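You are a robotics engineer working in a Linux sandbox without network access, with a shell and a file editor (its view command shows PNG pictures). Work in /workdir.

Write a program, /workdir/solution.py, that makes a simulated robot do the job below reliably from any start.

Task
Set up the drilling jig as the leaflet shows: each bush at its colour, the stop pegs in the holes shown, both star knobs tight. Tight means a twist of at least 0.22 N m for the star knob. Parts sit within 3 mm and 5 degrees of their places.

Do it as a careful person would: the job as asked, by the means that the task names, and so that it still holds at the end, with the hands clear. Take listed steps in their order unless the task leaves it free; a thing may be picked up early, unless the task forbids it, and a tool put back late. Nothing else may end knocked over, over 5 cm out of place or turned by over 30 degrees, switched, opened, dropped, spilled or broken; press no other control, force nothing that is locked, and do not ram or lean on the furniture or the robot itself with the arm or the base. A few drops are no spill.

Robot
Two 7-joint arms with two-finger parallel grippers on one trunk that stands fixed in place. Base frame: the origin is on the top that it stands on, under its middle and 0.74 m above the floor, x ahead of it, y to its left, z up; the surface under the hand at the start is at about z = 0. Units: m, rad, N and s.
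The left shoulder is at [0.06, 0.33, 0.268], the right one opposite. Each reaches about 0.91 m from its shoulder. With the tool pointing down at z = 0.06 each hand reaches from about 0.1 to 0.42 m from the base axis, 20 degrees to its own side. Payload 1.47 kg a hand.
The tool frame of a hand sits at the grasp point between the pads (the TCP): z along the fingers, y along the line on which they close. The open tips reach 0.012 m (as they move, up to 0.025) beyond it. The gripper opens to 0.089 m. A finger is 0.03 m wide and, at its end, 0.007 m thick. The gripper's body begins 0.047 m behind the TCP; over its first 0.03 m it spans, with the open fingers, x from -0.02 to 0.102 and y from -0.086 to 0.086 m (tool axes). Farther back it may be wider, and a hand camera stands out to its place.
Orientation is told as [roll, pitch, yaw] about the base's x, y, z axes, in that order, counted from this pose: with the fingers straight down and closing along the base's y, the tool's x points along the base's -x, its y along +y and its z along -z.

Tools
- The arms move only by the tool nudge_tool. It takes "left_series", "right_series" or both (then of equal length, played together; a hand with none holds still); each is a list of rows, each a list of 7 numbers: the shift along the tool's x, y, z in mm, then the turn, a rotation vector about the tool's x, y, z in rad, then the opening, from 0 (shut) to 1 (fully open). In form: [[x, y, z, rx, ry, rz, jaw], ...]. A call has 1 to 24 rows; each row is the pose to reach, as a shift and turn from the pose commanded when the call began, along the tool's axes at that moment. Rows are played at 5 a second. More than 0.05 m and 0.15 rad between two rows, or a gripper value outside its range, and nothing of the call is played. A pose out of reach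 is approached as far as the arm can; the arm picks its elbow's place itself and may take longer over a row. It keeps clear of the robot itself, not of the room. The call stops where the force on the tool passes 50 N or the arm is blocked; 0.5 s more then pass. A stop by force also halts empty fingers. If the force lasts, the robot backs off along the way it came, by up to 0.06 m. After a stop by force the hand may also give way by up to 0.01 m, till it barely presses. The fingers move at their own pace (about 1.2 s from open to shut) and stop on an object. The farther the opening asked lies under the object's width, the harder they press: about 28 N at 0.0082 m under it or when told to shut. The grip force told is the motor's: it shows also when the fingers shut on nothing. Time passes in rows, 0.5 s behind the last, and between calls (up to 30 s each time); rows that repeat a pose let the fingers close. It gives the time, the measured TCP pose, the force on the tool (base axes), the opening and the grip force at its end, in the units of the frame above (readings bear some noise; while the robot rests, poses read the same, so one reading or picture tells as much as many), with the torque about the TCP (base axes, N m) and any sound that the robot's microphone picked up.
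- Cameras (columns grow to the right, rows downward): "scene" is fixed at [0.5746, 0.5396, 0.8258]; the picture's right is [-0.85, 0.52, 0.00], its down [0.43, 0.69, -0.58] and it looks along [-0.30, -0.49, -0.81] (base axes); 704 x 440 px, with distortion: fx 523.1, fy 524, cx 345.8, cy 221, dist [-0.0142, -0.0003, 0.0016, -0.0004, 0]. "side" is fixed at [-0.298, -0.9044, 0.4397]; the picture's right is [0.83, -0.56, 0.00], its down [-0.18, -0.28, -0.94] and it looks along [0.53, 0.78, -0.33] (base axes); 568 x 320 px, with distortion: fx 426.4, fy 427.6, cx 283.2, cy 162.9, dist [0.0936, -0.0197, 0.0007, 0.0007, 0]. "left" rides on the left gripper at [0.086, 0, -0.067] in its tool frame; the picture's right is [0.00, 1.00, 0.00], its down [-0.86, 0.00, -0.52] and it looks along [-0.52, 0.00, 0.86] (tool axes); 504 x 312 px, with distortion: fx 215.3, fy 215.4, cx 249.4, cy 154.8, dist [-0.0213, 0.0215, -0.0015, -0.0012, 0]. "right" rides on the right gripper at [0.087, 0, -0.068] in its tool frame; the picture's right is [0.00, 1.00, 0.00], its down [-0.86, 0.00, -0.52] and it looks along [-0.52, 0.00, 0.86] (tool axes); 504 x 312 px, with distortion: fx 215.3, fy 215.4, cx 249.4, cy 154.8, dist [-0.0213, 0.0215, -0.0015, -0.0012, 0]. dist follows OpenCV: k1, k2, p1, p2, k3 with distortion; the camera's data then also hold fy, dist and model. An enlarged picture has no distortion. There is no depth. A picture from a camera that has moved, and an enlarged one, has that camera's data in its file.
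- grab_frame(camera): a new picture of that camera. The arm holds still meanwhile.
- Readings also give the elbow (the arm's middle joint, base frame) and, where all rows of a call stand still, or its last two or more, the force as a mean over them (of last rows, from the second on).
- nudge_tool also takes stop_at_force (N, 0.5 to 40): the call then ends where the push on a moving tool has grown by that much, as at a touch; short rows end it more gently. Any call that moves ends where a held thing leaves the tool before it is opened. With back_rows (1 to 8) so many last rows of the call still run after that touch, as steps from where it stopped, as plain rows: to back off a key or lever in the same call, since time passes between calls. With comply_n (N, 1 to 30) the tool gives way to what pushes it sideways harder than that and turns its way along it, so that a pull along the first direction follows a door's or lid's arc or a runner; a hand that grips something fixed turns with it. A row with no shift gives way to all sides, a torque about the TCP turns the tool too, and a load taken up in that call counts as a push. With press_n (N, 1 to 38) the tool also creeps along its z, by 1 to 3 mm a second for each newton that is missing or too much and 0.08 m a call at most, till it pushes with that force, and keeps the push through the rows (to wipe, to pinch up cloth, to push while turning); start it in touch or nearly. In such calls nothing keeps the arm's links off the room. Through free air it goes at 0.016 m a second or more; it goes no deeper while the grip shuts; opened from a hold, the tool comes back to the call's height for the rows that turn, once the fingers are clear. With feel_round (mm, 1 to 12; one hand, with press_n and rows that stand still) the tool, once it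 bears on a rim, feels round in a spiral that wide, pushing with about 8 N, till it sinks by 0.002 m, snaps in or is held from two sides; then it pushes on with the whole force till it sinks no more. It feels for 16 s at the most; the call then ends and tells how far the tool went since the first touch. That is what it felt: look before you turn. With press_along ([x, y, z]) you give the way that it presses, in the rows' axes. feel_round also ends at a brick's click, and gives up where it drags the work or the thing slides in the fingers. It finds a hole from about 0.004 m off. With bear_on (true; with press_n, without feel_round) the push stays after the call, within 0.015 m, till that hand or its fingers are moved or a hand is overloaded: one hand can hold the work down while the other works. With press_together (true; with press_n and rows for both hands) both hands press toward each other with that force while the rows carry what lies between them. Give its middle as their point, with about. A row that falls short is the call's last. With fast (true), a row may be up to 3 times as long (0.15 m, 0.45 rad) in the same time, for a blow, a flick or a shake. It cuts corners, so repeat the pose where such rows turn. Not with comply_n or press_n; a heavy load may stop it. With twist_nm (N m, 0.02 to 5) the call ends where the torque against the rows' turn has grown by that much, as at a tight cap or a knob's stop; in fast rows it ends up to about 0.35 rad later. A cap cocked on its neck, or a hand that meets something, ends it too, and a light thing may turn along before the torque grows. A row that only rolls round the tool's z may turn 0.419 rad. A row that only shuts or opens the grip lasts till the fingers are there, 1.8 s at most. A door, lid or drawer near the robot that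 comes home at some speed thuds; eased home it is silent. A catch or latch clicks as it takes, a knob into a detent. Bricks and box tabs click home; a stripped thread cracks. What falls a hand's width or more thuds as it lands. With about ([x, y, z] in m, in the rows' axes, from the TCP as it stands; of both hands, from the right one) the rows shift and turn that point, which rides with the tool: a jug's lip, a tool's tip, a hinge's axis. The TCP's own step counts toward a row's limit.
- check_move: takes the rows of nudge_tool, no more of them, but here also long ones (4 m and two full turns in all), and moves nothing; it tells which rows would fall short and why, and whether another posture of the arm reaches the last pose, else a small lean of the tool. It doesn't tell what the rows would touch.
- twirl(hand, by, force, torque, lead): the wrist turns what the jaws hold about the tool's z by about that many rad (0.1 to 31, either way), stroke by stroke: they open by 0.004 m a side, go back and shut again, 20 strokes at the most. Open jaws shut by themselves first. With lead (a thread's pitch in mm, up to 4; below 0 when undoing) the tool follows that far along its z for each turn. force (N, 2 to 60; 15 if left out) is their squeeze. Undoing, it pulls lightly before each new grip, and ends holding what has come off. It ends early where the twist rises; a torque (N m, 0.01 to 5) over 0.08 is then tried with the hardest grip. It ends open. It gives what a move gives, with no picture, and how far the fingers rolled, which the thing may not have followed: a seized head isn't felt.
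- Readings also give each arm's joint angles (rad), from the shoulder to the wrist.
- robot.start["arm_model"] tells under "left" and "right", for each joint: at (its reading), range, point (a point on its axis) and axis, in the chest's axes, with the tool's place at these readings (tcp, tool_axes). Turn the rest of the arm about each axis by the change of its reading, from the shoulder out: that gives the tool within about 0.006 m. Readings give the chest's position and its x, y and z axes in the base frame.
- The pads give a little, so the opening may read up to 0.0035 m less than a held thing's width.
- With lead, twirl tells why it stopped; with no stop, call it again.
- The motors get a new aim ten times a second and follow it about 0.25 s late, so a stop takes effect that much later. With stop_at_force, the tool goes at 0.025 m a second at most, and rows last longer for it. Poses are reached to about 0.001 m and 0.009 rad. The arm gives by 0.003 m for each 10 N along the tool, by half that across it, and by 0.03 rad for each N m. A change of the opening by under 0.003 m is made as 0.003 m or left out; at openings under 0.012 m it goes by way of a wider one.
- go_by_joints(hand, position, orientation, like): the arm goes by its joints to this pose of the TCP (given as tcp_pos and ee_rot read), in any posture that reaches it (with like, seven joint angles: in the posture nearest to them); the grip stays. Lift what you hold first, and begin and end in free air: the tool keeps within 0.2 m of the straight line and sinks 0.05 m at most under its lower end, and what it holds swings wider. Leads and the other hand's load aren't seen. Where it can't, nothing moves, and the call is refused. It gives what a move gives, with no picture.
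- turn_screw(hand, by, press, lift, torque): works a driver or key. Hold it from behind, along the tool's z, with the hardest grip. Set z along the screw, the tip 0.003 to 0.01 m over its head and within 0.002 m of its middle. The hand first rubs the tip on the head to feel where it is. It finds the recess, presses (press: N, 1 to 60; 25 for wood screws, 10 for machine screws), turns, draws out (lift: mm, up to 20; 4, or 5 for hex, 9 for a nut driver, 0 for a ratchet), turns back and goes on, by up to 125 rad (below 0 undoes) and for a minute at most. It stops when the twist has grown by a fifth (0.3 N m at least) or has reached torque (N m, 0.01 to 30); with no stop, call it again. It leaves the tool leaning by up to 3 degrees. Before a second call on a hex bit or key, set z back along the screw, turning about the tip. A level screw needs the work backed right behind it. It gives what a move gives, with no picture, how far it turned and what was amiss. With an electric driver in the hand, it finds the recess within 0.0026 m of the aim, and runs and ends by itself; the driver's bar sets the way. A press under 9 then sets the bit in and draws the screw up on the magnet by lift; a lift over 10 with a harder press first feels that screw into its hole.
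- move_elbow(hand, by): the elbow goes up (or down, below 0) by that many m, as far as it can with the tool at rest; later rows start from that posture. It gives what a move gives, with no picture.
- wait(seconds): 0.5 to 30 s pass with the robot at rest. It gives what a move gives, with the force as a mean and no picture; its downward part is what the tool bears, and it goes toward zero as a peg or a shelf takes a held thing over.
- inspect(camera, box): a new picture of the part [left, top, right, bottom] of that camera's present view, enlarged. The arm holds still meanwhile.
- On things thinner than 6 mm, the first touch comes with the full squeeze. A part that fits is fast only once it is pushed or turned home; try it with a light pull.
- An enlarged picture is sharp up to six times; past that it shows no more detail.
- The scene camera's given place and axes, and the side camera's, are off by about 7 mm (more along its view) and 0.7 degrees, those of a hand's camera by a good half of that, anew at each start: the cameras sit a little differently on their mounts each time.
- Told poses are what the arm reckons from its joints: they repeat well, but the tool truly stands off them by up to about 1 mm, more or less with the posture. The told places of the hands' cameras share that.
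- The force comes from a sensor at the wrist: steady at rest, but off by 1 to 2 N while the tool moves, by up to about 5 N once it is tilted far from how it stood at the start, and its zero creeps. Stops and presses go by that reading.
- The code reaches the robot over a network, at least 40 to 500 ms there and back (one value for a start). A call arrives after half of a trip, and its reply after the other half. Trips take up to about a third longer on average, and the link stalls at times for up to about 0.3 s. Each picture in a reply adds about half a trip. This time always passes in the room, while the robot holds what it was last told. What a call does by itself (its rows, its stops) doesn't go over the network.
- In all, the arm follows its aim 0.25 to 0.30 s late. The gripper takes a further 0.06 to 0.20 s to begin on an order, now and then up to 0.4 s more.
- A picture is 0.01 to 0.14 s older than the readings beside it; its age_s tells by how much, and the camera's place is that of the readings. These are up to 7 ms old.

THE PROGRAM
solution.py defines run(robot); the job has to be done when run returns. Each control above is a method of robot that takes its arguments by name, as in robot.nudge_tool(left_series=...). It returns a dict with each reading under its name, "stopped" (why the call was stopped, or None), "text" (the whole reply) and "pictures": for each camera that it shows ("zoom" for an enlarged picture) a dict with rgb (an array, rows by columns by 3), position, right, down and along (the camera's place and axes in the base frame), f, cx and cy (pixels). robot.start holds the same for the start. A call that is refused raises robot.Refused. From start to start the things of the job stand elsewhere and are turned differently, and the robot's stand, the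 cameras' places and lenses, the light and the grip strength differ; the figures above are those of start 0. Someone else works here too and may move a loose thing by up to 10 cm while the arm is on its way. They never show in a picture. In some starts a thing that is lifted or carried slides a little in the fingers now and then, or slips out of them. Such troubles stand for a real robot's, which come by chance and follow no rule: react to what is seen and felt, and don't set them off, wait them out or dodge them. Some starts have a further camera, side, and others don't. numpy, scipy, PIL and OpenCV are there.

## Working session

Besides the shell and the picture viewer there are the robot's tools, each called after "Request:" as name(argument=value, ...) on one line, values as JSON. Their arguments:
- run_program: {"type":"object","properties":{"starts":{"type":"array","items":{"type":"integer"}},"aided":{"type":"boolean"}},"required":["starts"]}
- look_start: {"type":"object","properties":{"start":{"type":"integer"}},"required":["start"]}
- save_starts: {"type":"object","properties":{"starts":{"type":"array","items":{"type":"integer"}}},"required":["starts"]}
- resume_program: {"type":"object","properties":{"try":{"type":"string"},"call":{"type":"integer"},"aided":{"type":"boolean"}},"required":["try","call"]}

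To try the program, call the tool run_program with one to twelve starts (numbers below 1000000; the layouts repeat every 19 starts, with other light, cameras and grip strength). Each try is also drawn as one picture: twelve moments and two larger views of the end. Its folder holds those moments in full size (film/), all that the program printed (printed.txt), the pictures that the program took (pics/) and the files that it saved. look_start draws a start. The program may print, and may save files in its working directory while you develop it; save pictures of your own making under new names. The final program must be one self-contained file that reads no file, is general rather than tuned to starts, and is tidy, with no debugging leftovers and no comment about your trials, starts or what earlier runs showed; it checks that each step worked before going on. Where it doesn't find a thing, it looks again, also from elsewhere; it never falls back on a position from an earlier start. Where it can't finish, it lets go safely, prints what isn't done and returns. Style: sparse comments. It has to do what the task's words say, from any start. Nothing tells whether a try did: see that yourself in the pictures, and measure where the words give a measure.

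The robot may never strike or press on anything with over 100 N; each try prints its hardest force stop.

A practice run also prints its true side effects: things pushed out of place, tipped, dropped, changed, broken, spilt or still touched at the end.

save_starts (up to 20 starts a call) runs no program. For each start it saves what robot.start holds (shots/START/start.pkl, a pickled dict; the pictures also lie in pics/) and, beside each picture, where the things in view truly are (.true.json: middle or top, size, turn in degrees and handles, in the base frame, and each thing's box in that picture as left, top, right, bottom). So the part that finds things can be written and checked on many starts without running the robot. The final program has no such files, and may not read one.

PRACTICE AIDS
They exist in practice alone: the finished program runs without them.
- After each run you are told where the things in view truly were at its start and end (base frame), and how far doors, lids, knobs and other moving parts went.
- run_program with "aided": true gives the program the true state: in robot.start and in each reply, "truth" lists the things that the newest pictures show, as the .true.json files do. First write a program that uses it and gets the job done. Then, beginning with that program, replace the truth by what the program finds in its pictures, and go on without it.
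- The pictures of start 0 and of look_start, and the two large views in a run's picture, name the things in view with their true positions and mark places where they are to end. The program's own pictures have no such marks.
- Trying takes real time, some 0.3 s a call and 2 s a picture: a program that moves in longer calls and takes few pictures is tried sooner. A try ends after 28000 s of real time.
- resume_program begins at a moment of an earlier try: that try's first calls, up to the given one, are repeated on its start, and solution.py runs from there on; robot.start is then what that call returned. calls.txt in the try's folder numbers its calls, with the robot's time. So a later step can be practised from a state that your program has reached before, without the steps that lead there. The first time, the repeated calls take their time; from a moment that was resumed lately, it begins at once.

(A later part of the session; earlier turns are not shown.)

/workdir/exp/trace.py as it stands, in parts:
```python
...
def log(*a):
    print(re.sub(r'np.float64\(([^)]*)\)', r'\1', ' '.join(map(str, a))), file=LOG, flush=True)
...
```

```bash
cd /workdir && cat src/00_head.py src/10_geom.py && sed -n 108,200p src/14_parts.py && cat src/20_chain.py src/32_find.py; cat mk; cat exp/trace.py
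```

```text
"""Sets up the drilling jig as its leaflet shows. Lengths are in metres, poses are 4x4 matrices."""
import functools
import itertools

import cv2
import numpy as np
from scipy import ndimage
from scipy.optimize import least_squares
from scipy.spatial.transform import Rotation

MM = 1e-3
X, Y, Z = np.eye(3)
DOWN = np.diag([-1.0, 1.0, -1.0])
# ---------------------------------------------------------------- geometry

def unit(v):
    v = np.asarray(v, float)
    return v / (np.linalg.norm(v, axis=-1, keepdims=True) + 1e-12)


def wrap(angle, period=2 * np.pi):
    return (angle + period / 2) % period - period / 2


def turn(vector):
    return cv2.Rodrigues(np.asarray(vector, float))[0]


def turn_of(R):
    return Rotation.from_matrix(R).as_rotvec()


def pose(p=(0, 0, 0), R=None):
    T = np.eye(4)
    T[:3, 3] = p
    if R is not None:
        T[:3, :3] = R
    return T


def flat_pose(x, y, z, yaw=0.0):
    return pose((x, y, z), turn(Z * yaw))


def inv(T):
    return pose(-T[:3, :3].T @ T[:3, 3], T[:3, :3].T)


def apply(T, points):
    return np.asarray(points, float) @ T[:3, :3].T + T[:3, 3]


def shifted(T, by):
    return pose(T[:3, 3] + by, T[:3, :3])


def backed(T, by):
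    """A tool pose drawn back along its own axis."""
    return shifted(T, -by * T[:3, 2])


def yaw_of(T):
    return np.arctan2(T[1, 0], T[0, 0])


def tilt_of(T):
    return np.arccos(np.clip(T[2, 2], -1, 1))


def between(A, B):
    """Distance and angle between two poses."""
    return np.linalg.norm(B[:3, 3] - A[:3, 3]), np.linalg.norm(turn_of(A[:3, :3].T @ B[:3, :3]))


def blend(A, B, s):
    return pose(A[:3, 3] + s * (B[:3, 3] - A[:3, 3]), A[:3, :3] @ turn(s * turn_of(A[:3, :3].T @ B[:3, :3])))


def tool_down(yaw, pitch=0.0):
    return turn(Z * yaw) @ turn(Y * pitch) @ DOWN


class View:
    """A picture with its camera. The camera's pose is the told one times the mount's correction."""

    def __init__(self, data, mount=None, hue=None):
        self.rgb = np.asarray(data['rgb'])
        self.height, self.width = self.rgb.shape[:2]
        u, _, vt = np.linalg.svd(np.column_stack([data['right'], data['down'], data['along']]))
        self.told = pose(data['position'], u @ vt)
        self.mount = np.eye(4) if mount is None else mount
        self.f = np.array([data['f'], data.get('fy', data['f'])])
        self.centre = np.array([data['cx'], data['cy']], float)
        self.dist = np.asarray(data.get('dist', np.zeros(5)), float)
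        self.hue, self.screens, self.maps = hue, [], {}

    @property
    def T(self):
        return self.told @ self.mount

    def _distort(self, n):
        k1, k2, p1, p2, k3 = self.dist
        x, y = n[..., 0], n[..., 1]
        r2 = np.minimum(x * x + y * y, 2.5)
        g = 1 + r2 * (k1 + r2 * (k2 + r2 * k3))
        return np.stack([x * g + 2 * p1 * x * y + p2 * (r2 + 2 * x * x),
                         y * g + p1 * (r2 + 2 * y * y) + 2 * p2 * x * y], -1)

    def project(self, points):
        c = apply(inv(self.T), points)
        n = c[..., :2] / np.maximum(c[..., 2:], 1e-4)
        return (self._distort(n) if self.dist.any() else n) * self.f + self.centre

    def rays(self, pixels):
        seen = (np.asarray(pixels, float) - self.centre) / self.f
        n = seen
        for _ in range(6 if self.dist.any() else 0):
            n = n + seen - self._distort(n)
        return unit(np.concatenate([n, np.ones(n.shape[:-1] + (1,))], -1) @ self.T[:3, :3].T)

    def on_level(self, pixels, z):
        d, eye = self.rays(pixels), self.T[:3, 3]
        return eye + d * ((z - eye[2]) / np.minimum(d[..., 2:], -1e-3))

    def inside(self, pixels, margin=0):
        return ((pixels >= margin) & (pixels <= np.array([self.width, self.height]) - 1 - margin)).all(-1)
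STANCES = {
    'plate': [(0, range(-12, 13, 3))], 'leaflet': [(0, range(-21, 22, 3))], 'holder': [(0, range(0, 360, 4))],
    'fence': [(0, range(0, 180, 4)), (90, range(0, 360, 4)), (180, range(0, 180, 4))],
    'riser': [(0, range(0, 90, 9)), (90, range(0, 180, 9))],
    'bar': [(0, range(0, 180, 3), lift) for lift in (STAND_HEIGHTS['bar'], 0)],
    'washer': [(0, [0], lift) for lift in (STAND_HEIGHTS['washer'], 0)],
    'knob': [(0, range(0, 60, 10)), (180, range(0, 60, 10)), (56, range(0, 360, 12)), (90, range(0, 360, 12))],
    'peg': [(0, [0]), (180, [0]), (90, range(0, 360, 12))],
    **{colour: [(0, [0]), (180, [0]), (78, range(0, 360, 12)), (90, range(0, 360, 12))] for colour in BORES},
}
RESTS = {kind: [resting(kind, *stance) for stance in stances] for kind, stances in STANCES.items()}
# A part that has fallen may also lean on something.
LEANS = {kind: [resting(kind, tip, range(0, 360, 24)) for tip in tips]
         for kind, tips in {'washer': (18, 40, 65, 90), 'knob': (18, 35, 115, 155), 'riser': (18, 45, 72),
                            **dict.fromkeys(('peg', *BORES), (18, 50, 115, 155))}.items()}
LEANS['bar'] = [resting('bar', tip, range(0, 360 if tip else 180, 3), lift) for tip, lift in ((0, 10), (0, 32), (40, 5), (90, 5))]
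LEANS['fence'] = [resting('fence', tip, range(0, 360, 6), 2) for tip in (30, 60, 120, 150)]


class Thing:
    def __init__(self, kind, T, score=1.0):
        self.kind, self.T, self.score = kind, T, score
        self.shape, self.name = SHAPES[kind], NAMES.get(kind, kind)
        self.fitted = self.tight = self.doubtful = False
        self.marks = None

    def solids(self, T=None):
        own = [rod(20, (12, 25)), rod(9.4, (0, 12))] if self.kind == 'knob' else self.shape.solids
        return [s.moved(self.T if T is None else T) for s in own]

    @property
    def middle(self):
        return apply(self.T, self.shape.middle)


# ---------------------------------------------------------------- the robot's hand

FULL_GAP = 0.0888


def tip_reach(gap):
    """How far the fingertips reach beyond the TCP; the fingers swing on a link."""
    return np.sqrt(0.055 ** 2 - (gap / 2 - 0.009) ** 2) - 0.0299


def finger_solids(gap):
    h, tip = gap / 2 / MM, tip_reach(gap) / MM
    parts = [((-16, 16), (h, h + 7), (tip - 42, tip)), ((-9, 9), (h + 6, h + 13), (tip - 45, tip - 10)),
             ((-16, 16), (h, h + 21), (tip - 70, tip - 42)), ((-9, 9), (h + 20, h + 34), (tip - 80, tip - 53)),
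             ((-9, 9), (h + 33, min(h + 52, 87)), (tip - 95, tip - 63))]
    return [box(x, side * np.array(y), z) for x, y, z in parts for side in (-1, 1)]


HAND_BODY = [box((-24, 33), (-55, 55), (-87, -47)), box((-38, 39), (-55, 55), (-165, -87)),
             box((-58, -30), (-28, 28), (-126, -86)), box((75, 114), (-15, 15), (-104, -66)),
             box((38, 80), (-7, 7), (-132, -96))]
HAND_POINTS = np.vstack([s.surface(0.011) for s in HAND_BODY])
OPEN_TIPS = np.array([(x, y, 0.01) for x in (-0.016, 0.016) for y in (-0.052, -0.044, 0.044, 0.052)])


@functools.lru_cache(maxsize=None)
def finger_points(gap_mm):
    return np.vstack([s.surface(0.004 if i < 4 else 0.008) for i, s in enumerate(finger_solids(gap_mm * MM))])


def clearance(points, solids, cap=0.05):
    """The least distance from points to solids, told up to cap."""
    low, high = points.min(0), points.max(0)
    middle, radius = (low + high) / 2, np.linalg.norm(high - low) / 2
    for s in solids:
        if s.distance(middle) - radius < cap:
            cap = min(cap, s.distance(points).min())
    return cap
# ---------------------------------------------------------------- kinematics

class Chain:
    """One arm's joints, from the robot's own description."""

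    def __init__(self, model, chest):
        self.at, self.limits = np.array(model['at']), np.array(model['range'])
        self.points, self.axes = apply(chest, model['point']), unit(model['axis']) @ chest[:3, :3].T
        u, _, vt = np.linalg.svd(np.array(model['tool_axes']).T)
        self.tool = chest @ pose(model['tcp'], u @ vt)
        self.base = self.points[0] * [1, 1, 0]
        self.spin = np.sign(self.axes[6] @ self.tool[:3, 2])

    def forward(self, q):
        R, t = np.eye(3), np.zeros(3)
        points, axes = np.empty((7, 3)), np.empty((7, 3))
        for i in range(7):
            points[i], axes[i] = R @ self.points[i] + t, R @ self.axes[i]
            R = R @ turn(self.axes[i] * (q[i] - self.at[i]))
            t = points[i] - R @ self.points[i]
        return pose(t, R) @ self.tool, points, axes

    def solve(self, T, q, wish=None, steps=40):
        """Joint angles for a pose, reached from q, or None. wish: a joint and the angle that it should have."""
        q = np.array(q, float)
        for i in range(steps):
            now, points, axes = self.forward(q)
            miss = np.r_[T[:3, 3] - now[:3, 3], 0.25 * cv2.Rodrigues(T[:3, :3] @ now[:3, :3].T)[0].ravel()]
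            J = np.vstack([np.cross(axes, now[:3, 3] - points).T, 0.25 * axes.T])
            back = J.T @ np.linalg.inv(J @ J.T + 2e-5 * np.eye(6))
            step = back @ miss
            if wish is not None and i < steps - 8:
                j, angle = wish
                free = (np.eye(7) - back @ J)[j]
                step += free * (angle - q[j] - step[j]) / (free[j] + 0.02)
            if np.linalg.norm(miss) < 3e-4 and np.abs(step).max() < 0.01:
                return q
            q += step * min(1, 0.4 / np.abs(step).max())
        return None

    def margin(self, q):
        return np.minimum(q - self.limits[:, 0], self.limits[:, 1] - q)

    def posture(self, T):
        """An elbow-up posture for a pose, or None."""
        wrist = T[:3, 3] - 0.247 * T[:3, 2] - self.base
        heading = np.arctan2(wrist[1], wrist[0]) * self.axes[0, 2]
        far = np.clip(np.hypot(*wrist[:2]) / 0.7, 0, 1)
        q = np.array([heading, 1.8 * far - 0.7, 0, 3.3 - 2.3 * far, 0, 0.6, 0])
        q[6] = self.spin * np.arctan2(*(self.forward(q)[0][:3, :3].T @ T[:3, 0])[1::-1])
        q = self.solve(T, q, (2, 0.0))
        if q is None:
            return None
        q[[0, 2, 4, 6]] = wrap(q[[0, 2, 4, 6]])
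        return q if self.margin(q).min() > 0.0 else None
# ---------------------------------------------------------------- finding shapes by paint and edges

# Relative to the bench top: log(R/G), log(B/G), the darkest and the brightest log level; then spread and most glare.
PAINTS = {'bench': (0, 0, -1.5, 0.2, 0.035, 0.2), 'beech': (0.01, -0.14, 0.2, 0.9, 0.04, 0.35),
          'pine': (-0.09, -0.11, 0.25, 1.0, 0.04, 0.3), 'birch': (-0.12, 0.06, 0.35, 1.2, 0.035, 0.5),
          'grey': (-0.25, 0.19, -0.4, 1.4, 0.06, 0), 'black': (-0.24, 0.19, -1.4, 0.25, 0.075, 0),
          'brass': (0.08, -0.8, -1.2, 1.0, 0.14, 0.45), 'yellow': (-0.07, -0.75, -0.4, 1.1, 0.08, 0.55),
          'red': (0.55, 0.06, -0.8, 0.8, 0.08, 0.55), 'green': (-0.62, -0.17, -0.8, 0.8, 0.08, 0.55),
          'blue': (-0.6, 0.52, -0.8, 0.8, 0.07, 0.45)}
SHADED_BEECH = (0.05, -0.165, -0.55, 0.2, 0.037, 0)
GLARE = np.array([-0.26, 0.21])
LOOK_ALIKE = [('pine', 'birch'), ('brass', 'yellow'), ('grey', 'black')]


def tones_of(view):
    logs = np.log(smooth_of(view) + 8)
    return np.dstack([logs[..., 0] - logs[..., 1], logs[..., 2] - logs[..., 1], logs.mean(-1)])


def bench_hue(view):
    """The bench's hue in this camera, from a picture that shows much of it."""
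    pixels = np.stack(np.meshgrid(np.arange(2, view.width, 4), np.arange(2, view.height, 4)), -1).reshape(-1, 2)
    x, y, _ = view.on_level(pixels, 0).T
    tones = tones_of(view)[pixels[:, 1], pixels[:, 0]][(x > 0) & (x < 0.62) & (np.abs(y) < 0.55)]
    mode = np.array([0.28, -0.22, 4.45])
    for width in (2, 1.5, 1, 1, 0.7, 0.7):
        weights = np.exp(-0.5 * (((tones - mode) / (width * np.array([0.06, 0.06, 0.25]))) ** 2).sum(1)) + 1e-12
        mode = weights @ tones / weights.sum()
    return mode[:2]


def paint_map(view, paint):
    """How likely each pixel is to show this paint."""
    def likeness(figures):
        *hue, low, high, spread, glare = figures
        off, way, level = tones[..., :2] - np.float32(hue), np.float32(GLARE - hue), tones[..., 2]
        off -= np.clip(off @ way / (way @ way + 1e-6), -0.5 * glare, glare)[..., None] * way
        return np.exp(-0.5 * (((off / spread) ** 2).sum(-1) + ((level - np.clip(level, low, high)) / 0.15) ** 2))

    if paint not in view.maps:
        tones = tones_of(view) - np.r_[view.hue, 0].astype(np.float32)
        levels = tones[..., 2][np.linalg.norm(tones[..., :2], axis=-1) < 0.035]
        tones[..., 2] -= np.median(levels) if len(levels) > 4000 else 4.3
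        like = {name: likeness(figures) for name, figures in PAINTS.items()}
        like['beech'] = np.maximum(like['beech'], likeness(SHADED_BEECH))
        for name in PAINTS:
            kin = next((group for group in LOOK_ALIKE if name in group), (name,))
            others = np.max([like[other] for other in PAINTS if other not in kin], axis=0)
            view.maps[name] = (like[name] / (like[name] + others + 0.04)).astype(np.float16)
    return view.maps[paint]


def edge_map(view, blur):
    """The colour gradient's tensor (xx, xy, yy) at a blur in pixels."""
    blur = round(max(blur, 0.9), 1)
    if blur not in view.maps:
        image = cv2.GaussianBlur(view.rgb.astype(np.float32), (0, 0), blur)
        gx, gy = (cv2.Sobel(image, -1, *d) * blur / 8 / np.sqrt(image.mean(-1, keepdims=True) + 20) for d in ((1, 0), (0, 1)))
        view.maps[blur] = np.dstack([(gx * gx).sum(-1), (gx * gy).sum(-1), (gy * gy).sum(-1)]).astype(np.float32)
    return view.maps[blur]


def uncovered(view, solids):
    """A mask of the pixels that show none of these solids."""
    mask = np.zeros((view.height, view.width), np.uint8)
    mask[2:-2, 2:-2] = 1
    for s in solids:
        corners = s.surface(0.02)
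        corners = corners[(corners - view.T[:3, 3]) @ view.T[:3, 2] > 0.01]
        if len(corners):
            cv2.fillConvexPoly(mask, cv2.convexHull(np.clip(view.project(corners), -9000, 9000).astype(np.int32)), 0)
    return mask


def look_up(view, image, points):
    """An image's values at these points, and whether they are in the picture and not behind a finger."""
    if not hasattr(view, 'free'):
        view.free = uncovered(view, view.screens)
    pixels = np.clip(view.project(points) + 0.5, 0, [view.width - 1, view.height - 1]).astype(int)
    return image[pixels[..., 1], pixels[..., 0]], view.free[pixels[..., 1], pixels[..., 0]]


def painted(view, shape, T, shifts=np.zeros((1, 3))):
    """The share of a shape's faces that show its paint, for each shift of its pose."""
    points, weights = shape.faces_seen(T, view.T[:3, 3])
    values, seen = look_up(view, paint_map(view, shape.paint), points + shifts[:, None])
    return (values * seen) @ weights / np.maximum(seen @ weights, 0.7 * weights.sum() + 1e-9)


def outlined(view, shape, T, shifts, step):
    """How well a shape's edges lie on the picture's, to within a step, for each shift of its pose."""
    rows = shape.seen_from(apply(inv(T), view.T[:3, 3]))
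    rows = rows[::len(rows) // 90 + 1]
    points = apply(T, rows[:, :3])
    tx, ty = unit(view.project(points + rows[:, 3:6] @ T[:3, :3].T * 1e-4) - view.project(points)).T
    tensor, seen = look_up(view, edge_map(view, 0.55 * step * scale_at(view, apply(T, shape.middle))), points + shifts[:, None])
    xx, xy, yy = np.moveaxis(tensor, -1, 0)
    along = np.maximum(xx * tx * tx + 2 * xy * tx * ty + yy * ty * ty, 0)
    across = np.maximum(np.sqrt(np.maximum(xx + yy - along, 0)) - np.sqrt(along), 0)
    return (across / (across + 0.5) * seen).sum(1) / np.maximum(seen.sum(1), 0.7 * len(rows))


def guesses(view, kind, spots, step, stances=RESTS):
    """(merit, pose) of the best places for a part among the spots under its middle, best first."""
    shape, centre, found = SHAPES[kind], spots.mean(0), []
    for rests in stances.get(kind, ()):
        own = []
        for rest in rests:
            T = shifted(rest, centre)
            paint = painted(view, shape, T, spots - centre)
            keep = np.argsort(-paint)[:60 if shape.radius < 0.05 else 1500]
            keep = keep[paint[keep] > max(0.15, 0.6 * paint.max())]
            if len(keep):
                merit = outlined(view, shape, T, spots[keep] - centre, step) * np.sqrt(paint[keep])
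                own.append((merit.max(), shifted(rest, spots[keep[merit.argmax()]])))
        own.sort(key=lambda g: -g[0])
        found += own[:1] + [g for g in own if between(g[1], own[0][1])[1] > 0.3][:1]
    return sorted(found, key=lambda g: -g[0])


def grid(centre, half_x, half_y, step):
    x, y = np.meshgrid(np.arange(-half_x, half_x + 1e-9, step), np.arange(-half_y, half_y + 1e-9, step), indexing='ij')
    return np.stack([centre[0] + x, centre[1] + y, 0 * x], -1)


def step_for(kind):
    return float(np.clip(SHAPES[kind].radius / 14, 0.003, 0.008))


def scan(view, kind, spots, known, stances=RESTS):
    """Guesses for each patch of the part's paint in a wide picture. spots: a grid on what the part may rest on."""
    shape, step = SHAPES[kind], step_for(kind)
    tops = spots + Z * apply(RESTS[kind][0][0], shape.hull[np.abs(shape.solids[0].distance(shape.hull)) < 1e-4])[:, 2].max()
    paint, seen = look_up(view, paint_map(view, shape.paint) * cv2.erode(uncovered(view, known), None), tops)
    paint = ndimage.gaussian_filter(paint.astype(float) * seen * ((tops - view.T[:3, 3]) @ view.T[:3, 2] > 0.05), 1.3)
    likely, found = paint > 0.25, []
    while likely.any() and len(found) < 14:
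        best = spots[np.unravel_index(np.argmax(paint * likely), paint.shape)]
        near = np.linalg.norm((spots - best)[..., :2], axis=-1) < 1.3 * shape.radius
        found.append(guesses(view, kind, spots[near & ndimage.binary_dilation(likely)], step, stances)[:1])
        likely &= ~near
    return [g for one in found for g in one]


def level_axes(T):
    """Upright axes whose y lies along the part's y, or across a part that has tipped."""
    y = unit(np.cross(Z, T[:3, 2]) if abs(T[2, 2]) < 0.9 else T[:3, 1] * [1, 1, 0])
    return np.column_stack([np.cross(y, Z), y, Z])


def pins_toward(view, T):
    """How much more plainly the fence's steel pins show at this pose than on the opposite face of its body."""
    def plainness(at):
        points = apply(at, PIN_POINTS)
        steel, seen = look_up(view, paint_map(view, 'grey'), points)
        seen = seen[1] * ~SHAPES['fence'].solids[0].moved(at).hides(view.T[:3, 3], points[1], 0.5 * MM)
        return (steel[1] - (steel[0] + steel[2]) / 2) @ seen / seen.sum() if seen.sum() > 6 else 0.12

    return plainness(T) - plainness(T @ FENCE_FLIP)


def judge(views, kind, T, reach, height=0.0, screens=(), leaning=False):
    """A resting part's fitted pose, and a score for its edges and its paint. height: how unsure that is, in mm."""
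    shape, tipped = SHAPES[kind], abs(T[2, 2]) < 0.9
    swing = 4 * (kind == 'fence'), 3 * (tipped and kind not in ('fence', 'riser')), 0 if kind in ROUND and not tipped else 5
    slack = (reach / MM, reach / MM, height, *((9, 9, 9) if leaning else swing))
    T, edges = fit(views, shape, T, slack, reach, screens, level_axes(T))
    if kind == 'fence':
        pins = pins_toward(views[-1], T)
        T, edges = T if pins > 0 else T @ FENCE_FLIP, edges * (0.94 + 0.45 * abs(pins))
    return T, edges * np.sqrt(min(1.0, 1.5 * max(painted(view, shape, T)[0] for view in views)))
#!/bin/bash
cd /workdir
python3 - "$@" <<'PY'
import sys,glob
parts=[open(f).read().strip('\n') for f in sorted(glob.glob('src/*.py'))]
open('lib.py','w').write('\n\n\n'.join(parts)+'\n')
parts+=[open(f).read().strip('\n') for f in sys.argv[1:]]
open('solution.py','w').write('\n\n\n'.join(parts)+'\n')
PY
python3 -m py_compile solution.py && wc -l solution.py
import pickle, time, re
np.set_printoptions(precision=3, suppress=True, linewidth=220)
LOG = open('log.txt', 'a'); SHOTS = []; T0 = time.time(); NCALL = [0]
def log(*a):
    print(re.sub(r'np.float64\(([^)]*)\)', r'\1', ' '.join(map(str, a))), file=LOG, flush=True)
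_call = Arm.call
def call(self, name, **kw):
    t = time.time()
    try:
        r = _call(self, name, **kw)
    except Trouble as e:
        log('   !! refused', name, e); raise
    NCALL[0] += 1
    opts = {k: v for k, v in kw.items() if not k.endswith('series') and k not in ('position', 'orientation', 'like', 'hand', 'camera', 'press_along')}
    head = f'   #{NCALL[0]} {self.side[0]} {name} {time.time() - t:.1f}s'
    if name == 'check_move':
        if 'fall short' in r['text']: log(head, r['text'][17:200])
    elif name not in ('inspect', 'grab_frame'):
        known = ('time_s', 'left_', 'right_', 'chest', 'left joints', 'right joints')
        extra = ' | '.join(l for l in r['text'].split('\n') if not l.startswith(known + ('head pan', 'stops so far'))).replace('; the commanded pose is now the measured one', ' [=meas]').replace("; the commanded pose now lies on the row's line, as far along as the tool got", ' [line]').replace('the force on the tool changed by as much as was asked', 'touch').replace('it sank and bears again, or is held from two sides', 'sank')
        log(head, f"t={r.get('time_s')}", len(kw.get(self.side + '_series', [])), opts or '', 'p', self.T[:3, 3] * 1e3, 'F', self.force, 'gap %.1f' % (self.gap * 1e3), *(('q', self.q.round(2)) if name == 'go_by_joints' or 'twist_nm' in kw or 'reach' in extra else ()), extra)
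    return r
Arm.call = call
_look = Arm.look
def look(self, *a, **k):
    v = _look(self, *a, **k)
    import sys
    f = sys._getframe(1)
    SHOTS.append(dict(tag=f'{f.f_back.f_code.co_name}.{f.f_code.co_name}', call=NCALL[0], hand=self.side, data=dict(rgb=v.rgb, position=v.told[:3, 3], right=v.told[:3, 0], down=v.told[:3, 1], along=v.told[:3, 2], f=v.f[0], fy=v.f[1], cx=v.centre[0], cy=v.centre[1], dist=v.dist),
                      T={self.side: v.tool}, gap={self.side: self.gap}, mount=self.mount.copy(), truth=self.state.get('truth'), hue=self.hue))
    pickle.dump(SHOTS[-1], open('shots.seq', 'ab')); del SHOTS[-1]['data']
    log(f'   #{NCALL[0]} {self.side[0]} picture {len(SHOTS) - 1} {SHOTS[-1]["tag"]} zoom {v.f[0] / 215.3:.1f}')
    return v
Arm.look = look
def save_shots():
    pickle.dump(ERR, open('err.pkl', 'wb')); log('real time', time.time() - T0, 'cpu', time.process_time())

_aimed = Arm.aimed_at
def aimed_at(self, T, reply):
    if not reply['stopped']: ERR.append((NCALL[0], self.side, (T[:3, 3] - self.aim[:3, 3]) * 1e3, (self.T[:3, 3] - T[:3, 3]) * 1e3, np.degrees(turn_of(self.T[:3, :3] @ T[:3, :3].T))))
    _aimed(self, T, reply)
ERR = []; Arm.aimed_at = aimed_at
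def importable():
    import sys, types
    M = types.ModuleType(Arm.__module__); M.__dict__.update(globals()); sys.modules[Arm.__module__] = M
def checkpoint(obj, arms):
    importable()
    keep = [a.robot for a in arms]
    for a in arms: a.robot = None
    pickle.dump(obj, open(f'check_{NCALL[0]}.pkl', 'wb'))
    for a, r in zip(arms, keep): a.robot = r
    log('CHECKPOINT', NCALL[0])

TNAMES = {'pinned fence': ('fence', 18.5), 'riser block': ('riser', 15), 'guide bar': ('bar', 7), 'wide washer': ('washer', 1.25), 'star knob': ('knob', 12.5), 'brass stop peg': ('peg', 16), 'bush holder': ('holder', 11), **{c + ' drill bush': (c, 13.25) for c in BORES}}
def compare(room, start):
    seen = {(t['name'], tuple(t['centre'])): t for tr in [start.get('truth')] + [s['truth'] for s in SHOTS] for t in tr or []}
    for th in room.things:
        c = [(np.linalg.norm(d), d * 1e3, t['tilt']) for t in seen.values() if TNAMES.get(t['name'], (0,))[0] == th.kind for d in [apply(th.T, [0, 0, TNAMES[t['name']][1] * MM]) - t['centre']]]
        if c:
            b = min(c, key=lambda x: x[0]); log('CMP', 'BAD' if b[0] > 0.003 or abs(b[2] - np.degrees(tilt_of(th.T))) > 5 else 'ok ', th.kind, round(th.score, 2), b[1], b[2], round(np.degrees(tilt_of(th.T))))
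    log('CMP leaflet', [(t['centre'], t['yaw']) for t in seen.values() if t['name'] == 'leaflet'])

_run = run
def run(robot):
    try:
        _run(robot)
    finally:
        save_shots()
_recover = Job.recover
def recover(self, *a):
    import sys, traceback
    if not isinstance(sys.exc_info()[1], Trouble): log('EXCEPTION', traceback.format_exc())
    _recover(self, *a)
Job.recover = recover
```

```bash
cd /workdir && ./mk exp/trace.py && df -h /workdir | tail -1
```

```text
2404 solution.py
/dev/vda        252G  2.2G   80G   3% /
```

Request:
run_program(starts=[269,270,272,273,276,277,279,280])

```text
start 269: the program ran to its end; ended at 1537 s after 791 calls; force stops 0; side effects: none; picture: runs/031_start269/film.png
truly, at the start (base frame, m): pinned fence middle [0.59, -0.402, 0.019], turned -165.0 degrees; red drill bush middle [0.398, -0.235, 0.022], turned -90.0 degrees; yellow drill bush middle [0.344, -0.164, 0.013], turned 113.0 degrees; green drill bush middle [0.361, -0.329, 0.013], turned -176.0 degrees; blue drill bush middle [0.405, -0.103, 0.013], turned 126.0 degrees; guide bar middle [0.397, 0.351, 0.027], turned -95.0 degrees; riser block middle [0.542, 0.307, 0.015], turned 152.0 degrees; wide washer middle [0.277, 0.337, 0.023], turned -51.0 degrees; brass stop peg middle [0.294, -0.315, 0.016], turned 148.0 degrees; riser block middle [0.192, 0.161, 0.015], turned -80.0 degrees; wide washer middle [0.308, 0.3, 0.023], turned -51.0 degrees; brass stop peg middle [0.325, -0.241, 0.016], turned -41.0 degrees; star knob middle [0.204, -0.02, 0.013], turned 121.0 degrees; star knob middle [0.199, -0.155, 0.013], turned 156.0 degrees; bush holder middle [0.422, -0.255, 0.011], turned -90.0 degrees; leaflet middle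 [0.611, -0.007, 0.133], turned -93.0 degrees
truly, at the end (base frame, m): pinned fence middle [0.387, 0.05, 0.024], turned -90.0 degrees; red drill bush middle [0.365, 0.104, 0.062], turned -30.0 degrees; yellow drill bush middle [0.365, 0.069, 0.062], turned 174.0 degrees; green drill bush middle [0.365, 0.033, 0.062], turned -131.0 degrees; blue drill bush middle [0.365, -0.004, 0.062], turned -54.0 degrees; guide bar middle [0.365, 0.05, 0.055], turned -90.0 degrees; riser block middle [0.365, -0.05, 0.033], turned 90.0 degrees; wide washer middle [0.365, -0.05, 0.063], turned -111.0 degrees; brass stop peg middle [0.313, 0.01, 0.02], turned 133.0 degrees; riser block middle [0.365, 0.15, 0.033], turned -90.0 degrees; wide washer middle [0.365, 0.15, 0.063], turned -81.0 degrees; brass stop peg middle [0.313, 0.13, 0.02], turned -40.0 degrees; star knob middle [0.365, 0.15, 0.077], turned 88.0 degrees; star knob middle [0.365, -0.05, 0.077], turned 166.0 degrees
The jig is set up.

start 270: the program ran to its end; ended at 1373 s after 766 calls; force stops 0; side effects: none; picture: runs/031_start270/film.png
truly, at the start (base frame, m): pinned fence middle [0.236, -0.424, 0.019], turned -86.0 degrees; red drill bush middle [0.514, -0.281, 0.013], turned 153.0 degrees; yellow drill bush middle [0.398, -0.196, 0.022], turned 117.0 degrees; green drill bush middle [0.398, -0.275, 0.022], turned -90.0 degrees; blue drill bush middle [0.482, -0.178, 0.013], turned 72.0 degrees; guide bar middle [0.437, 0.304, 0.027], turned -84.0 degrees; riser block middle [0.298, 0.442, 0.015], turned 164.0 degrees; wide washer middle [0.288, 0.333, 0.023], turned -107.0 degrees; brass stop peg middle [0.539, -0.425, 0.016], turned 8.0 degrees; riser block middle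 [0.138, 0.051, 0.015], turned -70.0 degrees; wide washer middle [0.275, 0.287, 0.023], turned -107.0 degrees; brass stop peg middle [0.569, -0.325, 0.016], turned 87.0 degrees; star knob middle [0.241, -0.142, 0.013], turned -128.0 degrees; star knob middle [0.252, -0.224, 0.013], turned -59.0 degrees; leaflet middle [0.62, 0.022, 0.133], turned -93.0 degrees; bush holder middle [0.422, -0.255, 0.011], turned -90.0 degrees
truly, at the end (base frame, m): pinned fence middle [0.387, 0.05, 0.024], turned 90.0 degrees; red drill bush middle [0.365, 0.105, 0.062], turned -132.0 degrees; yellow drill bush middle [0.365, 0.069, 0.062], turned 177.0 degrees; green drill bush middle [0.366, 0.033, 0.062], turned -30.0 degrees; blue drill bush middle [0.366, -0.004, 0.062], turned 163.0 degrees; guide bar middle [0.365, 0.05, 0.055], turned -90.0 degrees; riser block middle [0.365, -0.05, 0.033], turned 90.0 degrees; wide washer middle [0.365, -0.05, 0.063], turned -157.0 degrees; brass stop peg middle [0.313, 0.01, 0.02], turned 4.0 degrees; riser block middle [0.365, 0.15, 0.033], turned -180.0 degrees; wide washer middle [0.365, 0.15, 0.063], turned -137.0 degrees; brass stop peg middle [0.313, 0.13, 0.02], turned 101.0 degrees; star knob middle [0.365, 0.15, 0.077], turned -137.0 degrees; star knob middle [0.365, -0.05, 0.077], turned -9.0 degrees
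The jig is set up.

start 272: the program ran to its end; ended at 1449 s after 784 calls; force stops 0; side effects: none; picture: runs/031_start272/film.png
truly, at the start (base frame, m): pinned fence middle [0.155, -0.16, 0.019], turned -55.0 degrees; red drill bush middle [0.357, -0.119, 0.013], turned -171.0 degrees; yellow drill bush middle [0.218, 0.016, 0.013], turned 79.0 degrees; green drill bush middle [0.332, -0.035, 0.013], turned 127.0 degrees; blue drill bush middle [0.425, -0.004, 0.013], turned -55.0 degrees; guide bar middle [0.404, 0.463, 0.027], turned -94.0 degrees; riser block middle [0.485, 0.412, 0.015], turned 79.0 degrees; wide washer middle [0.19, 0.49, 0.023], turned -118.0 degrees; brass stop peg middle [0.349, -0.203, 0.016], turned 139.0 degrees; riser block middle [0.189, 0.219, 0.015], turned -85.0 degrees; wide washer middle [0.168, 0.447, 0.023], turned -118.0 degrees; brass stop peg middle [0.35, -0.266, 0.016], turned -69.0 degrees; star knob middle [0.14, -0.023, 0.013], turned -167.0 degrees; star knob middle [0.278, -0.175, 0.013], turned 176.0 degrees; bar rest middle [0.404, 0.463, 0.01], turned -94.0 degrees; leaflet middle [0.614, 0.125, 0.133], turned -87.0 degrees
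truly, at the end (base frame, m): pinned fence middle [0.387, 0.15, 0.024], turned -90.0 degrees; red drill bush middle [0.365, 0.204, 0.062], turned 115.0 degrees; yellow drill bush middle [0.365, 0.168, 0.062], turned 62.0 degrees; green drill bush middle [0.365, 0.132, 0.062], turned 113.0 degrees; blue drill bush middle [0.365, 0.096, 0.062], turned -57.0 degrees; guide bar middle [0.365, 0.15, 0.055], turned -90.0 degrees; riser block middle [0.365, 0.049, 0.033], turned 0.0 degrees; brass stop peg middle [0.313, 0.23, 0.02], turned 151.0 degrees; riser block middle [0.365, 0.25, 0.033], turned -90.0 degrees; wide washer middle [0.365, 0.25, 0.063], turned -144.0 degrees; brass stop peg middle [0.313, 0.11, 0.02], turned 15.0 degrees; star knob middle [0.365, 0.25, 0.077], turned -136.0 degrees; star knob middle [0.365, 0.05, 0.077], turned 179.0 degrees
The jig is set up.

start 273: the program ran to its end; ended at 1692 s after 853 calls; force stops 0; side effects: none; picture: runs/031_start273/film.png
truly, at the start (base frame, m): pinned fence middle [0.232, -0.344, 0.019], turned -65.0 degrees; red drill bush middle [0.457, 0.023, 0.013], turned -128.0 degrees; yellow drill bush middle [0.387, -0.005, 0.013], turned -83.0 degrees; green drill bush middle [0.287, -0.099, 0.013], turned -177.0 degrees; blue drill bush middle [0.243, 0.062, 0.013], turned -53.0 degrees; guide bar middle [0.435, 0.452, 0.027], turned -71.0 degrees; riser block middle [0.478, 0.212, 0.015], turned 94.0 degrees; wide washer middle [0.339, 0.526, 0.023], turned -97.0 degrees; brass stop peg middle [0.398, -0.215, 0.024], turned -90.0 degrees; riser block middle [0.323, 0.42, 0.015], turned -177.0 degrees; wide washer middle [0.334, 0.479, 0.023], turned -97.0 degrees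; brass stop peg middle [0.501, -0.22, 0.016], turned 40.0 degrees; star knob middle [0.226, -0.096, 0.013], turned -97.0 degrees; star knob middle [0.296, -0.154, 0.013], turned -79.0 degrees; bush holder middle [0.422, -0.155, 0.011], turned -90.0 degrees; leaflet middle [0.623, 0.095, 0.133], turned -92.0 degrees
truly, at the end (base frame, m): pinned fence middle [0.387, 0.15, 0.024], turned 90.0 degrees; red drill bush middle [0.365, 0.204, 0.062], turned 177.0 degrees; yellow drill bush middle [0.365, 0.168, 0.062], turned -37.0 degrees; green drill bush middle [0.365, 0.132, 0.062], turned 169.0 degrees; blue drill bush middle [0.365, 0.096, 0.062], turned -68.0 degrees; guide bar middle [0.365, 0.15, 0.055], turned -90.0 degrees; riser block middle [0.365, 0.25, 0.033], turned 90.0 degrees; wide washer middle [0.365, 0.05, 0.063], turned -167.0 degrees; brass stop peg middle [0.313, 0.23, 0.02], turned -74.0 degrees; riser block middle [0.365, 0.05, 0.033], turned 0.0 degrees; wide washer middle [0.366, 0.25, 0.063], turned -171.0 degrees; brass stop peg middle [0.313, 0.11, 0.02], turned 8.0 degrees; star knob middle [0.365, 0.05, 0.077], turned -17.0 degrees; star knob middle [0.365, 0.25, 0.077], turned -71.0 degrees
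Trying again: the left arm was stopped on its way: stopped (left hand): the held thing left the tool; the commanded pose is now the measured one.
The jig is set up.

start 276: the program ran to its end; ended at 1438 s after 780 calls; force stops 0; side effects: none; picture: runs/031_start276/film.png
truly, at the start (base frame, m): pinned fence middle [0.162, -0.193, 0.019], turned 14.0 degrees; red drill bush middle [0.398, -0.135, 0.022], turned -90.0 degrees; yellow drill bush middle [0.398, -0.055, 0.022], turned -90.0 degrees; green drill bush middle [0.59, -0.204, 0.013], turned -125.0 degrees; blue drill bush middle [0.499, -0.102, 0.013], turned 101.0 degrees; guide bar middle [0.38, 0.45, 0.027], turned -92.0 degrees; riser block middle [0.236, 0.227, 0.015], turned 88.0 degrees; wide washer middle [0.179, 0.474, 0.023], turned -92.0 degrees; brass stop peg middle [0.528, -0.29, 0.016], turned -148.0 degrees; riser block middle [0.131, 0.191, 0.015], turned -148.0 degrees; wide washer middle [0.177, 0.426, 0.023], turned -92.0 degrees; brass stop peg middle [0.357, -0.334, 0.016], turned 145.0 degrees; star knob middle [0.173, 0.005, 0.013], turned 107.0 degrees; star knob middle [0.247, -0.042, 0.013], turned -76.0 degrees; bush holder middle [0.422, -0.155, 0.011], turned -90.0 degrees; leaflet middle [0.591, 0.22, 0.133], turned -93.0 degrees
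truly, at the end (base frame, m): pinned fence middle [0.387, 0.15, 0.024], turned -90.0 degrees; red drill bush middle [0.365, 0.204, 0.062], turned -105.0 degrees; yellow drill bush middle [0.365, 0.168, 0.062], turned -120.0 degrees; green drill bush middle [0.365, 0.132, 0.062], turned -64.0 degrees; blue drill bush middle [0.365, 0.096, 0.062], turned 177.0 degrees; guide bar middle [0.365, 0.15, 0.055], turned -90.0 degrees; riser block middle [0.365, 0.25, 0.033], turned 90.0 degrees; wide washer middle [0.365, 0.05, 0.063], turned 177.0 degrees; brass stop peg middle [0.313, 0.23, 0.02], turned -135.0 degrees; riser block middle [0.365, 0.05, 0.033], turned -180.0 degrees; wide washer middle [0.365, 0.25, 0.063], turned -152.0 degrees; brass stop peg middle [0.313, 0.11, 0.02], turned 128.0 degrees; star knob middle [0.365, 0.25, 0.077], turned 162.0 degrees; star knob middle [0.365, 0.05, 0.077], turned -57.0 degrees
The jig is set up.

start 277: the program ran to its end; ended at 1735 s after 853 calls; force stops 0; side effects: none; picture: runs/031_start277/film.png
truly, at the start (base frame, m): pinned fence middle [0.196, -0.267, 0.019], turned 136.0 degrees; red drill bush middle [0.582, -0.347, 0.013], turned -73.0 degrees; yellow drill bush middle [0.461, -0.161, 0.013], turned 34.0 degrees; green drill bush middle [0.398, -0.375, 0.022], turned -90.0 degrees; blue drill bush middle [0.398, -0.295, 0.022], turned -90.0 degrees; guide bar middle [0.448, 0.261, 0.027], turned -73.0 degrees; riser block middle [0.146, 0.205, 0.015], turned 99.0 degrees; wide washer middle [0.328, 0.337, 0.023], turned -107.0 degrees; brass stop peg middle [0.607, -0.405, 0.016], turned -13.0 degrees; riser block middle [0.241, 0.002, 0.015], turned 3.0 degrees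; wide washer middle [0.314, 0.291, 0.023], turned -107.0 degrees; brass stop peg middle [0.553, -0.446, 0.016], turned 147.0 degrees; star knob middle [0.224, -0.169, 0.013], turned 18.0 degrees; star knob middle [0.329, -0.362, 0.013], turned -148.0 degrees; leaflet middle [0.597, -0.102, 0.133], turned -91.0 degrees; bush holder middle [0.422, -0.355, 0.011], turned -90.0 degrees
truly, at the end (base frame, m): pinned fence middle [0.387, -0.05, 0.024], turned -90.0 degrees; red drill bush middle [0.365, 0.005, 0.062], turned 106.0 degrees; yellow drill bush middle [0.365, -0.031, 0.062], turned 48.0 degrees; green drill bush middle [0.365, -0.067, 0.062], turned 0.0 degrees; blue drill bush middle [0.365, -0.103, 0.062], turned -15.0 degrees; guide bar middle [0.365, -0.049, 0.055], turned -90.0 degrees; riser block middle [0.365, -0.15, 0.033], turned 90.0 degrees; wide washer middle [0.365, -0.15, 0.063], turned -157.0 degrees; brass stop peg middle [0.313, 0.03, 0.02], turned -105.0 degrees; riser block middle [0.365, 0.05, 0.033], turned -89.0 degrees; brass stop peg middle [0.313, -0.09, 0.02], turned 152.0 degrees; star knob middle [0.365, 0.05, 0.077], turned 57.0 degrees; star knob middle [0.365, -0.15, 0.077], turned -92.0 degrees
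Trying again: the right arm was stopped on its way: stopped (right hand): the held thing left the tool; the commanded pose is now the measured one.
Trying again: no grip on the stop peg can be reached.
Trying again: no grip on the stop peg can be reached.
Trying again: the stop peg had to be drawn into the open.
The jig is set up.

start 279: the program ran to its end; ended at 1698 s after 858 calls; force stops 0; side effects: none; picture: runs/031_start279/film.png
truly, at the start (base frame, m): pinned fence middle [0.56, -0.103, 0.019], turned 119.0 degrees; red drill bush middle [0.413, -0.146, 0.022], turned -90.0 degrees; yellow drill bush middle [0.281, -0.062, 0.013], turned 176.0 degrees; green drill bush middle [0.413, -0.186, 0.022], turned -90.0 degrees; blue drill bush middle [0.27, -0.118, 0.013], turned 150.0 degrees; guide bar middle [0.385, 0.495, 0.027], turned -79.0 degrees; riser block middle [0.582, 0.479, 0.015], turned -155.0 degrees; wide washer middle [0.169, 0.43, 0.023], turned -72.0 degrees; brass stop peg middle [0.362, -0.237, 0.016], turned 61.0 degrees; riser block middle [0.456, 0.191, 0.015], turned -119.0 degrees; wide washer middle [0.184, 0.385, 0.023], turned -72.0 degrees; brass stop peg middle [0.341, -0.285, 0.016], turned 132.0 degrees; star knob middle [0.074, -0.048, 0.013], turned 176.0 degrees; star knob middle [0.162, -0.196, 0.013], turned 87.0 degrees; bush holder middle [0.437, -0.166, 0.011], turned -90.0 degrees; leaflet middle [0.62, 0.206, 0.133], turned -87.0 degrees
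truly, at the end (base frame, m): pinned fence middle [0.387, 0.15, 0.024], turned 90.0 degrees; red drill bush middle [0.365, 0.204, 0.062], turned -105.0 degrees; yellow drill bush middle [0.365, 0.168, 0.062], turned 161.0 degrees; green drill bush middle [0.365, 0.132, 0.062], turned -30.0 degrees; blue drill bush middle [0.365, 0.096, 0.062], turned 135.0 degrees; guide bar middle [0.365, 0.15, 0.055], turned -90.0 degrees; riser block middle [0.365, 0.05, 0.033], turned 0.0 degrees; wide washer middle [0.365, 0.05, 0.063], turned 179.0 degrees; brass stop peg middle [0.313, 0.23, 0.02], turned -120.0 degrees; riser block middle [0.365, 0.25, 0.033], turned -1.0 degrees; wide washer middle [0.365, 0.25, 0.063], turned -121.0 degrees; brass stop peg middle [0.313, 0.11, 0.02], turned 98.0 degrees; star knob middle [0.365, 0.25, 0.077], turned -139.0 degrees; star knob middle [0.365, 0.05, 0.077], turned 118.0 degrees
Trying again: the stop peg could not be lifted.
The jig is set up.

start 280: the program ran to its end; ended at 1536 s after 794 calls; force stops 0; side effects: none; picture: runs/031_start280/film.png
truly, at the start (base frame, m): pinned fence middle [0.539, -0.254, 0.022], turned -154.0 degrees; red drill bush middle [0.411, -0.214, 0.022], turned -91.0 degrees; yellow drill bush middle [0.288, -0.187, 0.013], turned 173.0 degrees; green drill bush middle [0.41, -0.254, 0.022], turned -91.0 degrees; blue drill bush middle [0.458, -0.035, 0.013], turned -15.0 degrees; guide bar middle [0.407, 0.313, 0.027], turned -73.0 degrees; riser block middle [0.237, 0.09, 0.015], turned -30.0 degrees; wide washer middle [0.16, 0.377, 0.023], turned -55.0 degrees; brass stop peg middle [0.409, -0.294, 0.024], turned -91.0 degrees; riser block middle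 [0.279, 0.266, 0.015], turned 7.0 degrees; wide washer middle [0.187, 0.337, 0.023], turned -55.0 degrees; brass stop peg middle [0.221, -0.282, 0.016], turned 140.0 degrees; star knob middle [0.183, -0.206, 0.013], turned 98.0 degrees; star knob middle [0.302, -0.294, 0.013], turned 141.0 degrees; leaflet middle [0.619, 0.053, 0.133], turned -91.0 degrees; bush holder middle [0.435, -0.235, 0.011], turned -91.0 degrees
truly, at the end (base frame, m): pinned fence middle [0.387, 0.05, 0.024], turned -90.0 degrees; red drill bush middle [0.365, 0.104, 0.062], turned -77.0 degrees; yellow drill bush middle [0.365, 0.068, 0.062], turned -142.0 degrees; green drill bush middle [0.365, 0.032, 0.062], turned -77.0 degrees; blue drill bush middle [0.365, -0.004, 0.062], turned 30.0 degrees; guide bar middle [0.365, 0.05, 0.055], turned -90.0 degrees; riser block middle [0.365, 0.15, 0.033], turned -90.0 degrees; wide washer middle [0.365, -0.05, 0.063], turned -159.0 degrees; brass stop peg middle [0.313, 0.01, 0.02], turned -105.0 degrees; riser block middle [0.365, -0.05, 0.033], turned -90.0 degrees; brass stop peg middle [0.313, 0.13, 0.02], turned -24.0 degrees; star knob middle [0.365, 0.15, 0.077], turned -13.0 degrees; star knob middle [0.365, -0.05, 0.077], turned 170.0 degrees
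The jig is set up.
```

```bash
cd /workdir && python3 - <<'E'
import glob,re
import numpy as np
rows=[]
for f in sorted(glob.glob('runs/031_*/log.txt')):
    L=open(f).read().split('\n')
    for i,l in enumerate(L):
        if l.startswith('worth') and L[i+1].startswith('held'):
            n=[float(x) for x in l.split()[1:]]; h=L[i+1]
            ac,al=float(h.split('across')[1].split()[0]),float(h.split('along')[1])
            rows.append((h.split()[1],n[1]/max(n[0],1e-6)))
            if n[1]>1.12*n[0] or ac>0.7 or abs(al)>3: print(f[9:17],i,l,'|',h[:130])
print(len(rows))
E
grep -a "EXCEPTION\|refused" runs/031_*/log.txt | cut -c1-200 | head; grep -a "real time" runs/031_*/log.txt
```

```text
start269 343 worth 31.8 36.4 0.64 0.68 | held riser 0.64 [-0.104  0.013  0.101] [-0.129 -0.216  0.009] across 0.01 along 0.15
start273 296 worth 30.8 33.9 0.62 0.7 | held riser 0.62 [-0.357  0.029 -0.684] [ 0.047 -1.93   0.066] across 0.74 along -0.23
start273 300 worth 31.7 35.9 0.63 0.71 | held riser 0.63 [ 0.026 -0.092 -0.08 ] [ 0.089  0.019 -0.011] across 0.1 along -0.07
start273 587 worth -22.6 82.7 0.17 0.8 | held knob 0.8 [-1.014 -0.054 -4.025] [ 0.385 -0.163 -0.181] across 3.61 along -2.04
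start277 342 worth 27.9 33.6 0.62 0.72 | held riser 0.72 [-1.154  0.222  2.06 ] [-0.019  1.882  0.087] across 0.66 along 2.28
start277 379 worth 48.5 113.8 0.54 0.84 | held bar 0.84 [0.892 0.04  3.155] [-0.078 -0.424 -0.035] across 2.86 along 1.6
start277 1058 worth -3.6 37.2 0.25 0.85 | held peg 0.85 [ 1.066 -0.083  2.999] [ 0.138  2.108 -0.002] across 2.92 along 1.27
start279 352 worth 28.3 30.2 0.62 0.64 | held riser 0.62 [-0.171  0.095  2.957] [ 0.327  3.636 -0.071] across 2.05 along 2.14
start279 394 worth 46.2 105.9 0.52 0.78 | held bar 0.78 [-0.669 -0.162  4.728] [ 0.097 -0.587  0.097] across 2.86 along 3.83
start279 831 worth 32.9 33.1 0.65 0.66 | held green 0.65 [ 0.146 -0.011  2.824] [0.088 0.811 0.001] across 2.08 along 1.91
124
runs/031_start273/log.txt:   !! refused go_by_joints go_by_joints was refused: it found no way there; nothing moved
runs/031_start269/log.txt:real time 2264.773576259613 cpu 151.681141499
runs/031_start270/log.txt:real time 2091.071384906769 cpu 147.370889749
runs/031_start272/log.txt:real time 2295.69727230072 cpu 147.098970848
runs/031_start273/log.txt:real time 2326.924173593521 cpu 162.665008904
runs/031_start276/log.txt:real time 2132.780445575714 cpu 158.525506459
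runs/031_start277/log.txt:real time 2427.5455236434937 cpu 184.768187717
runs/031_start279/log.txt:real time 2366.166998386383 cpu 167.506757735
runs/031_start280/log.txt:real time 2156.9520642757416 cpu 158.255618861
```

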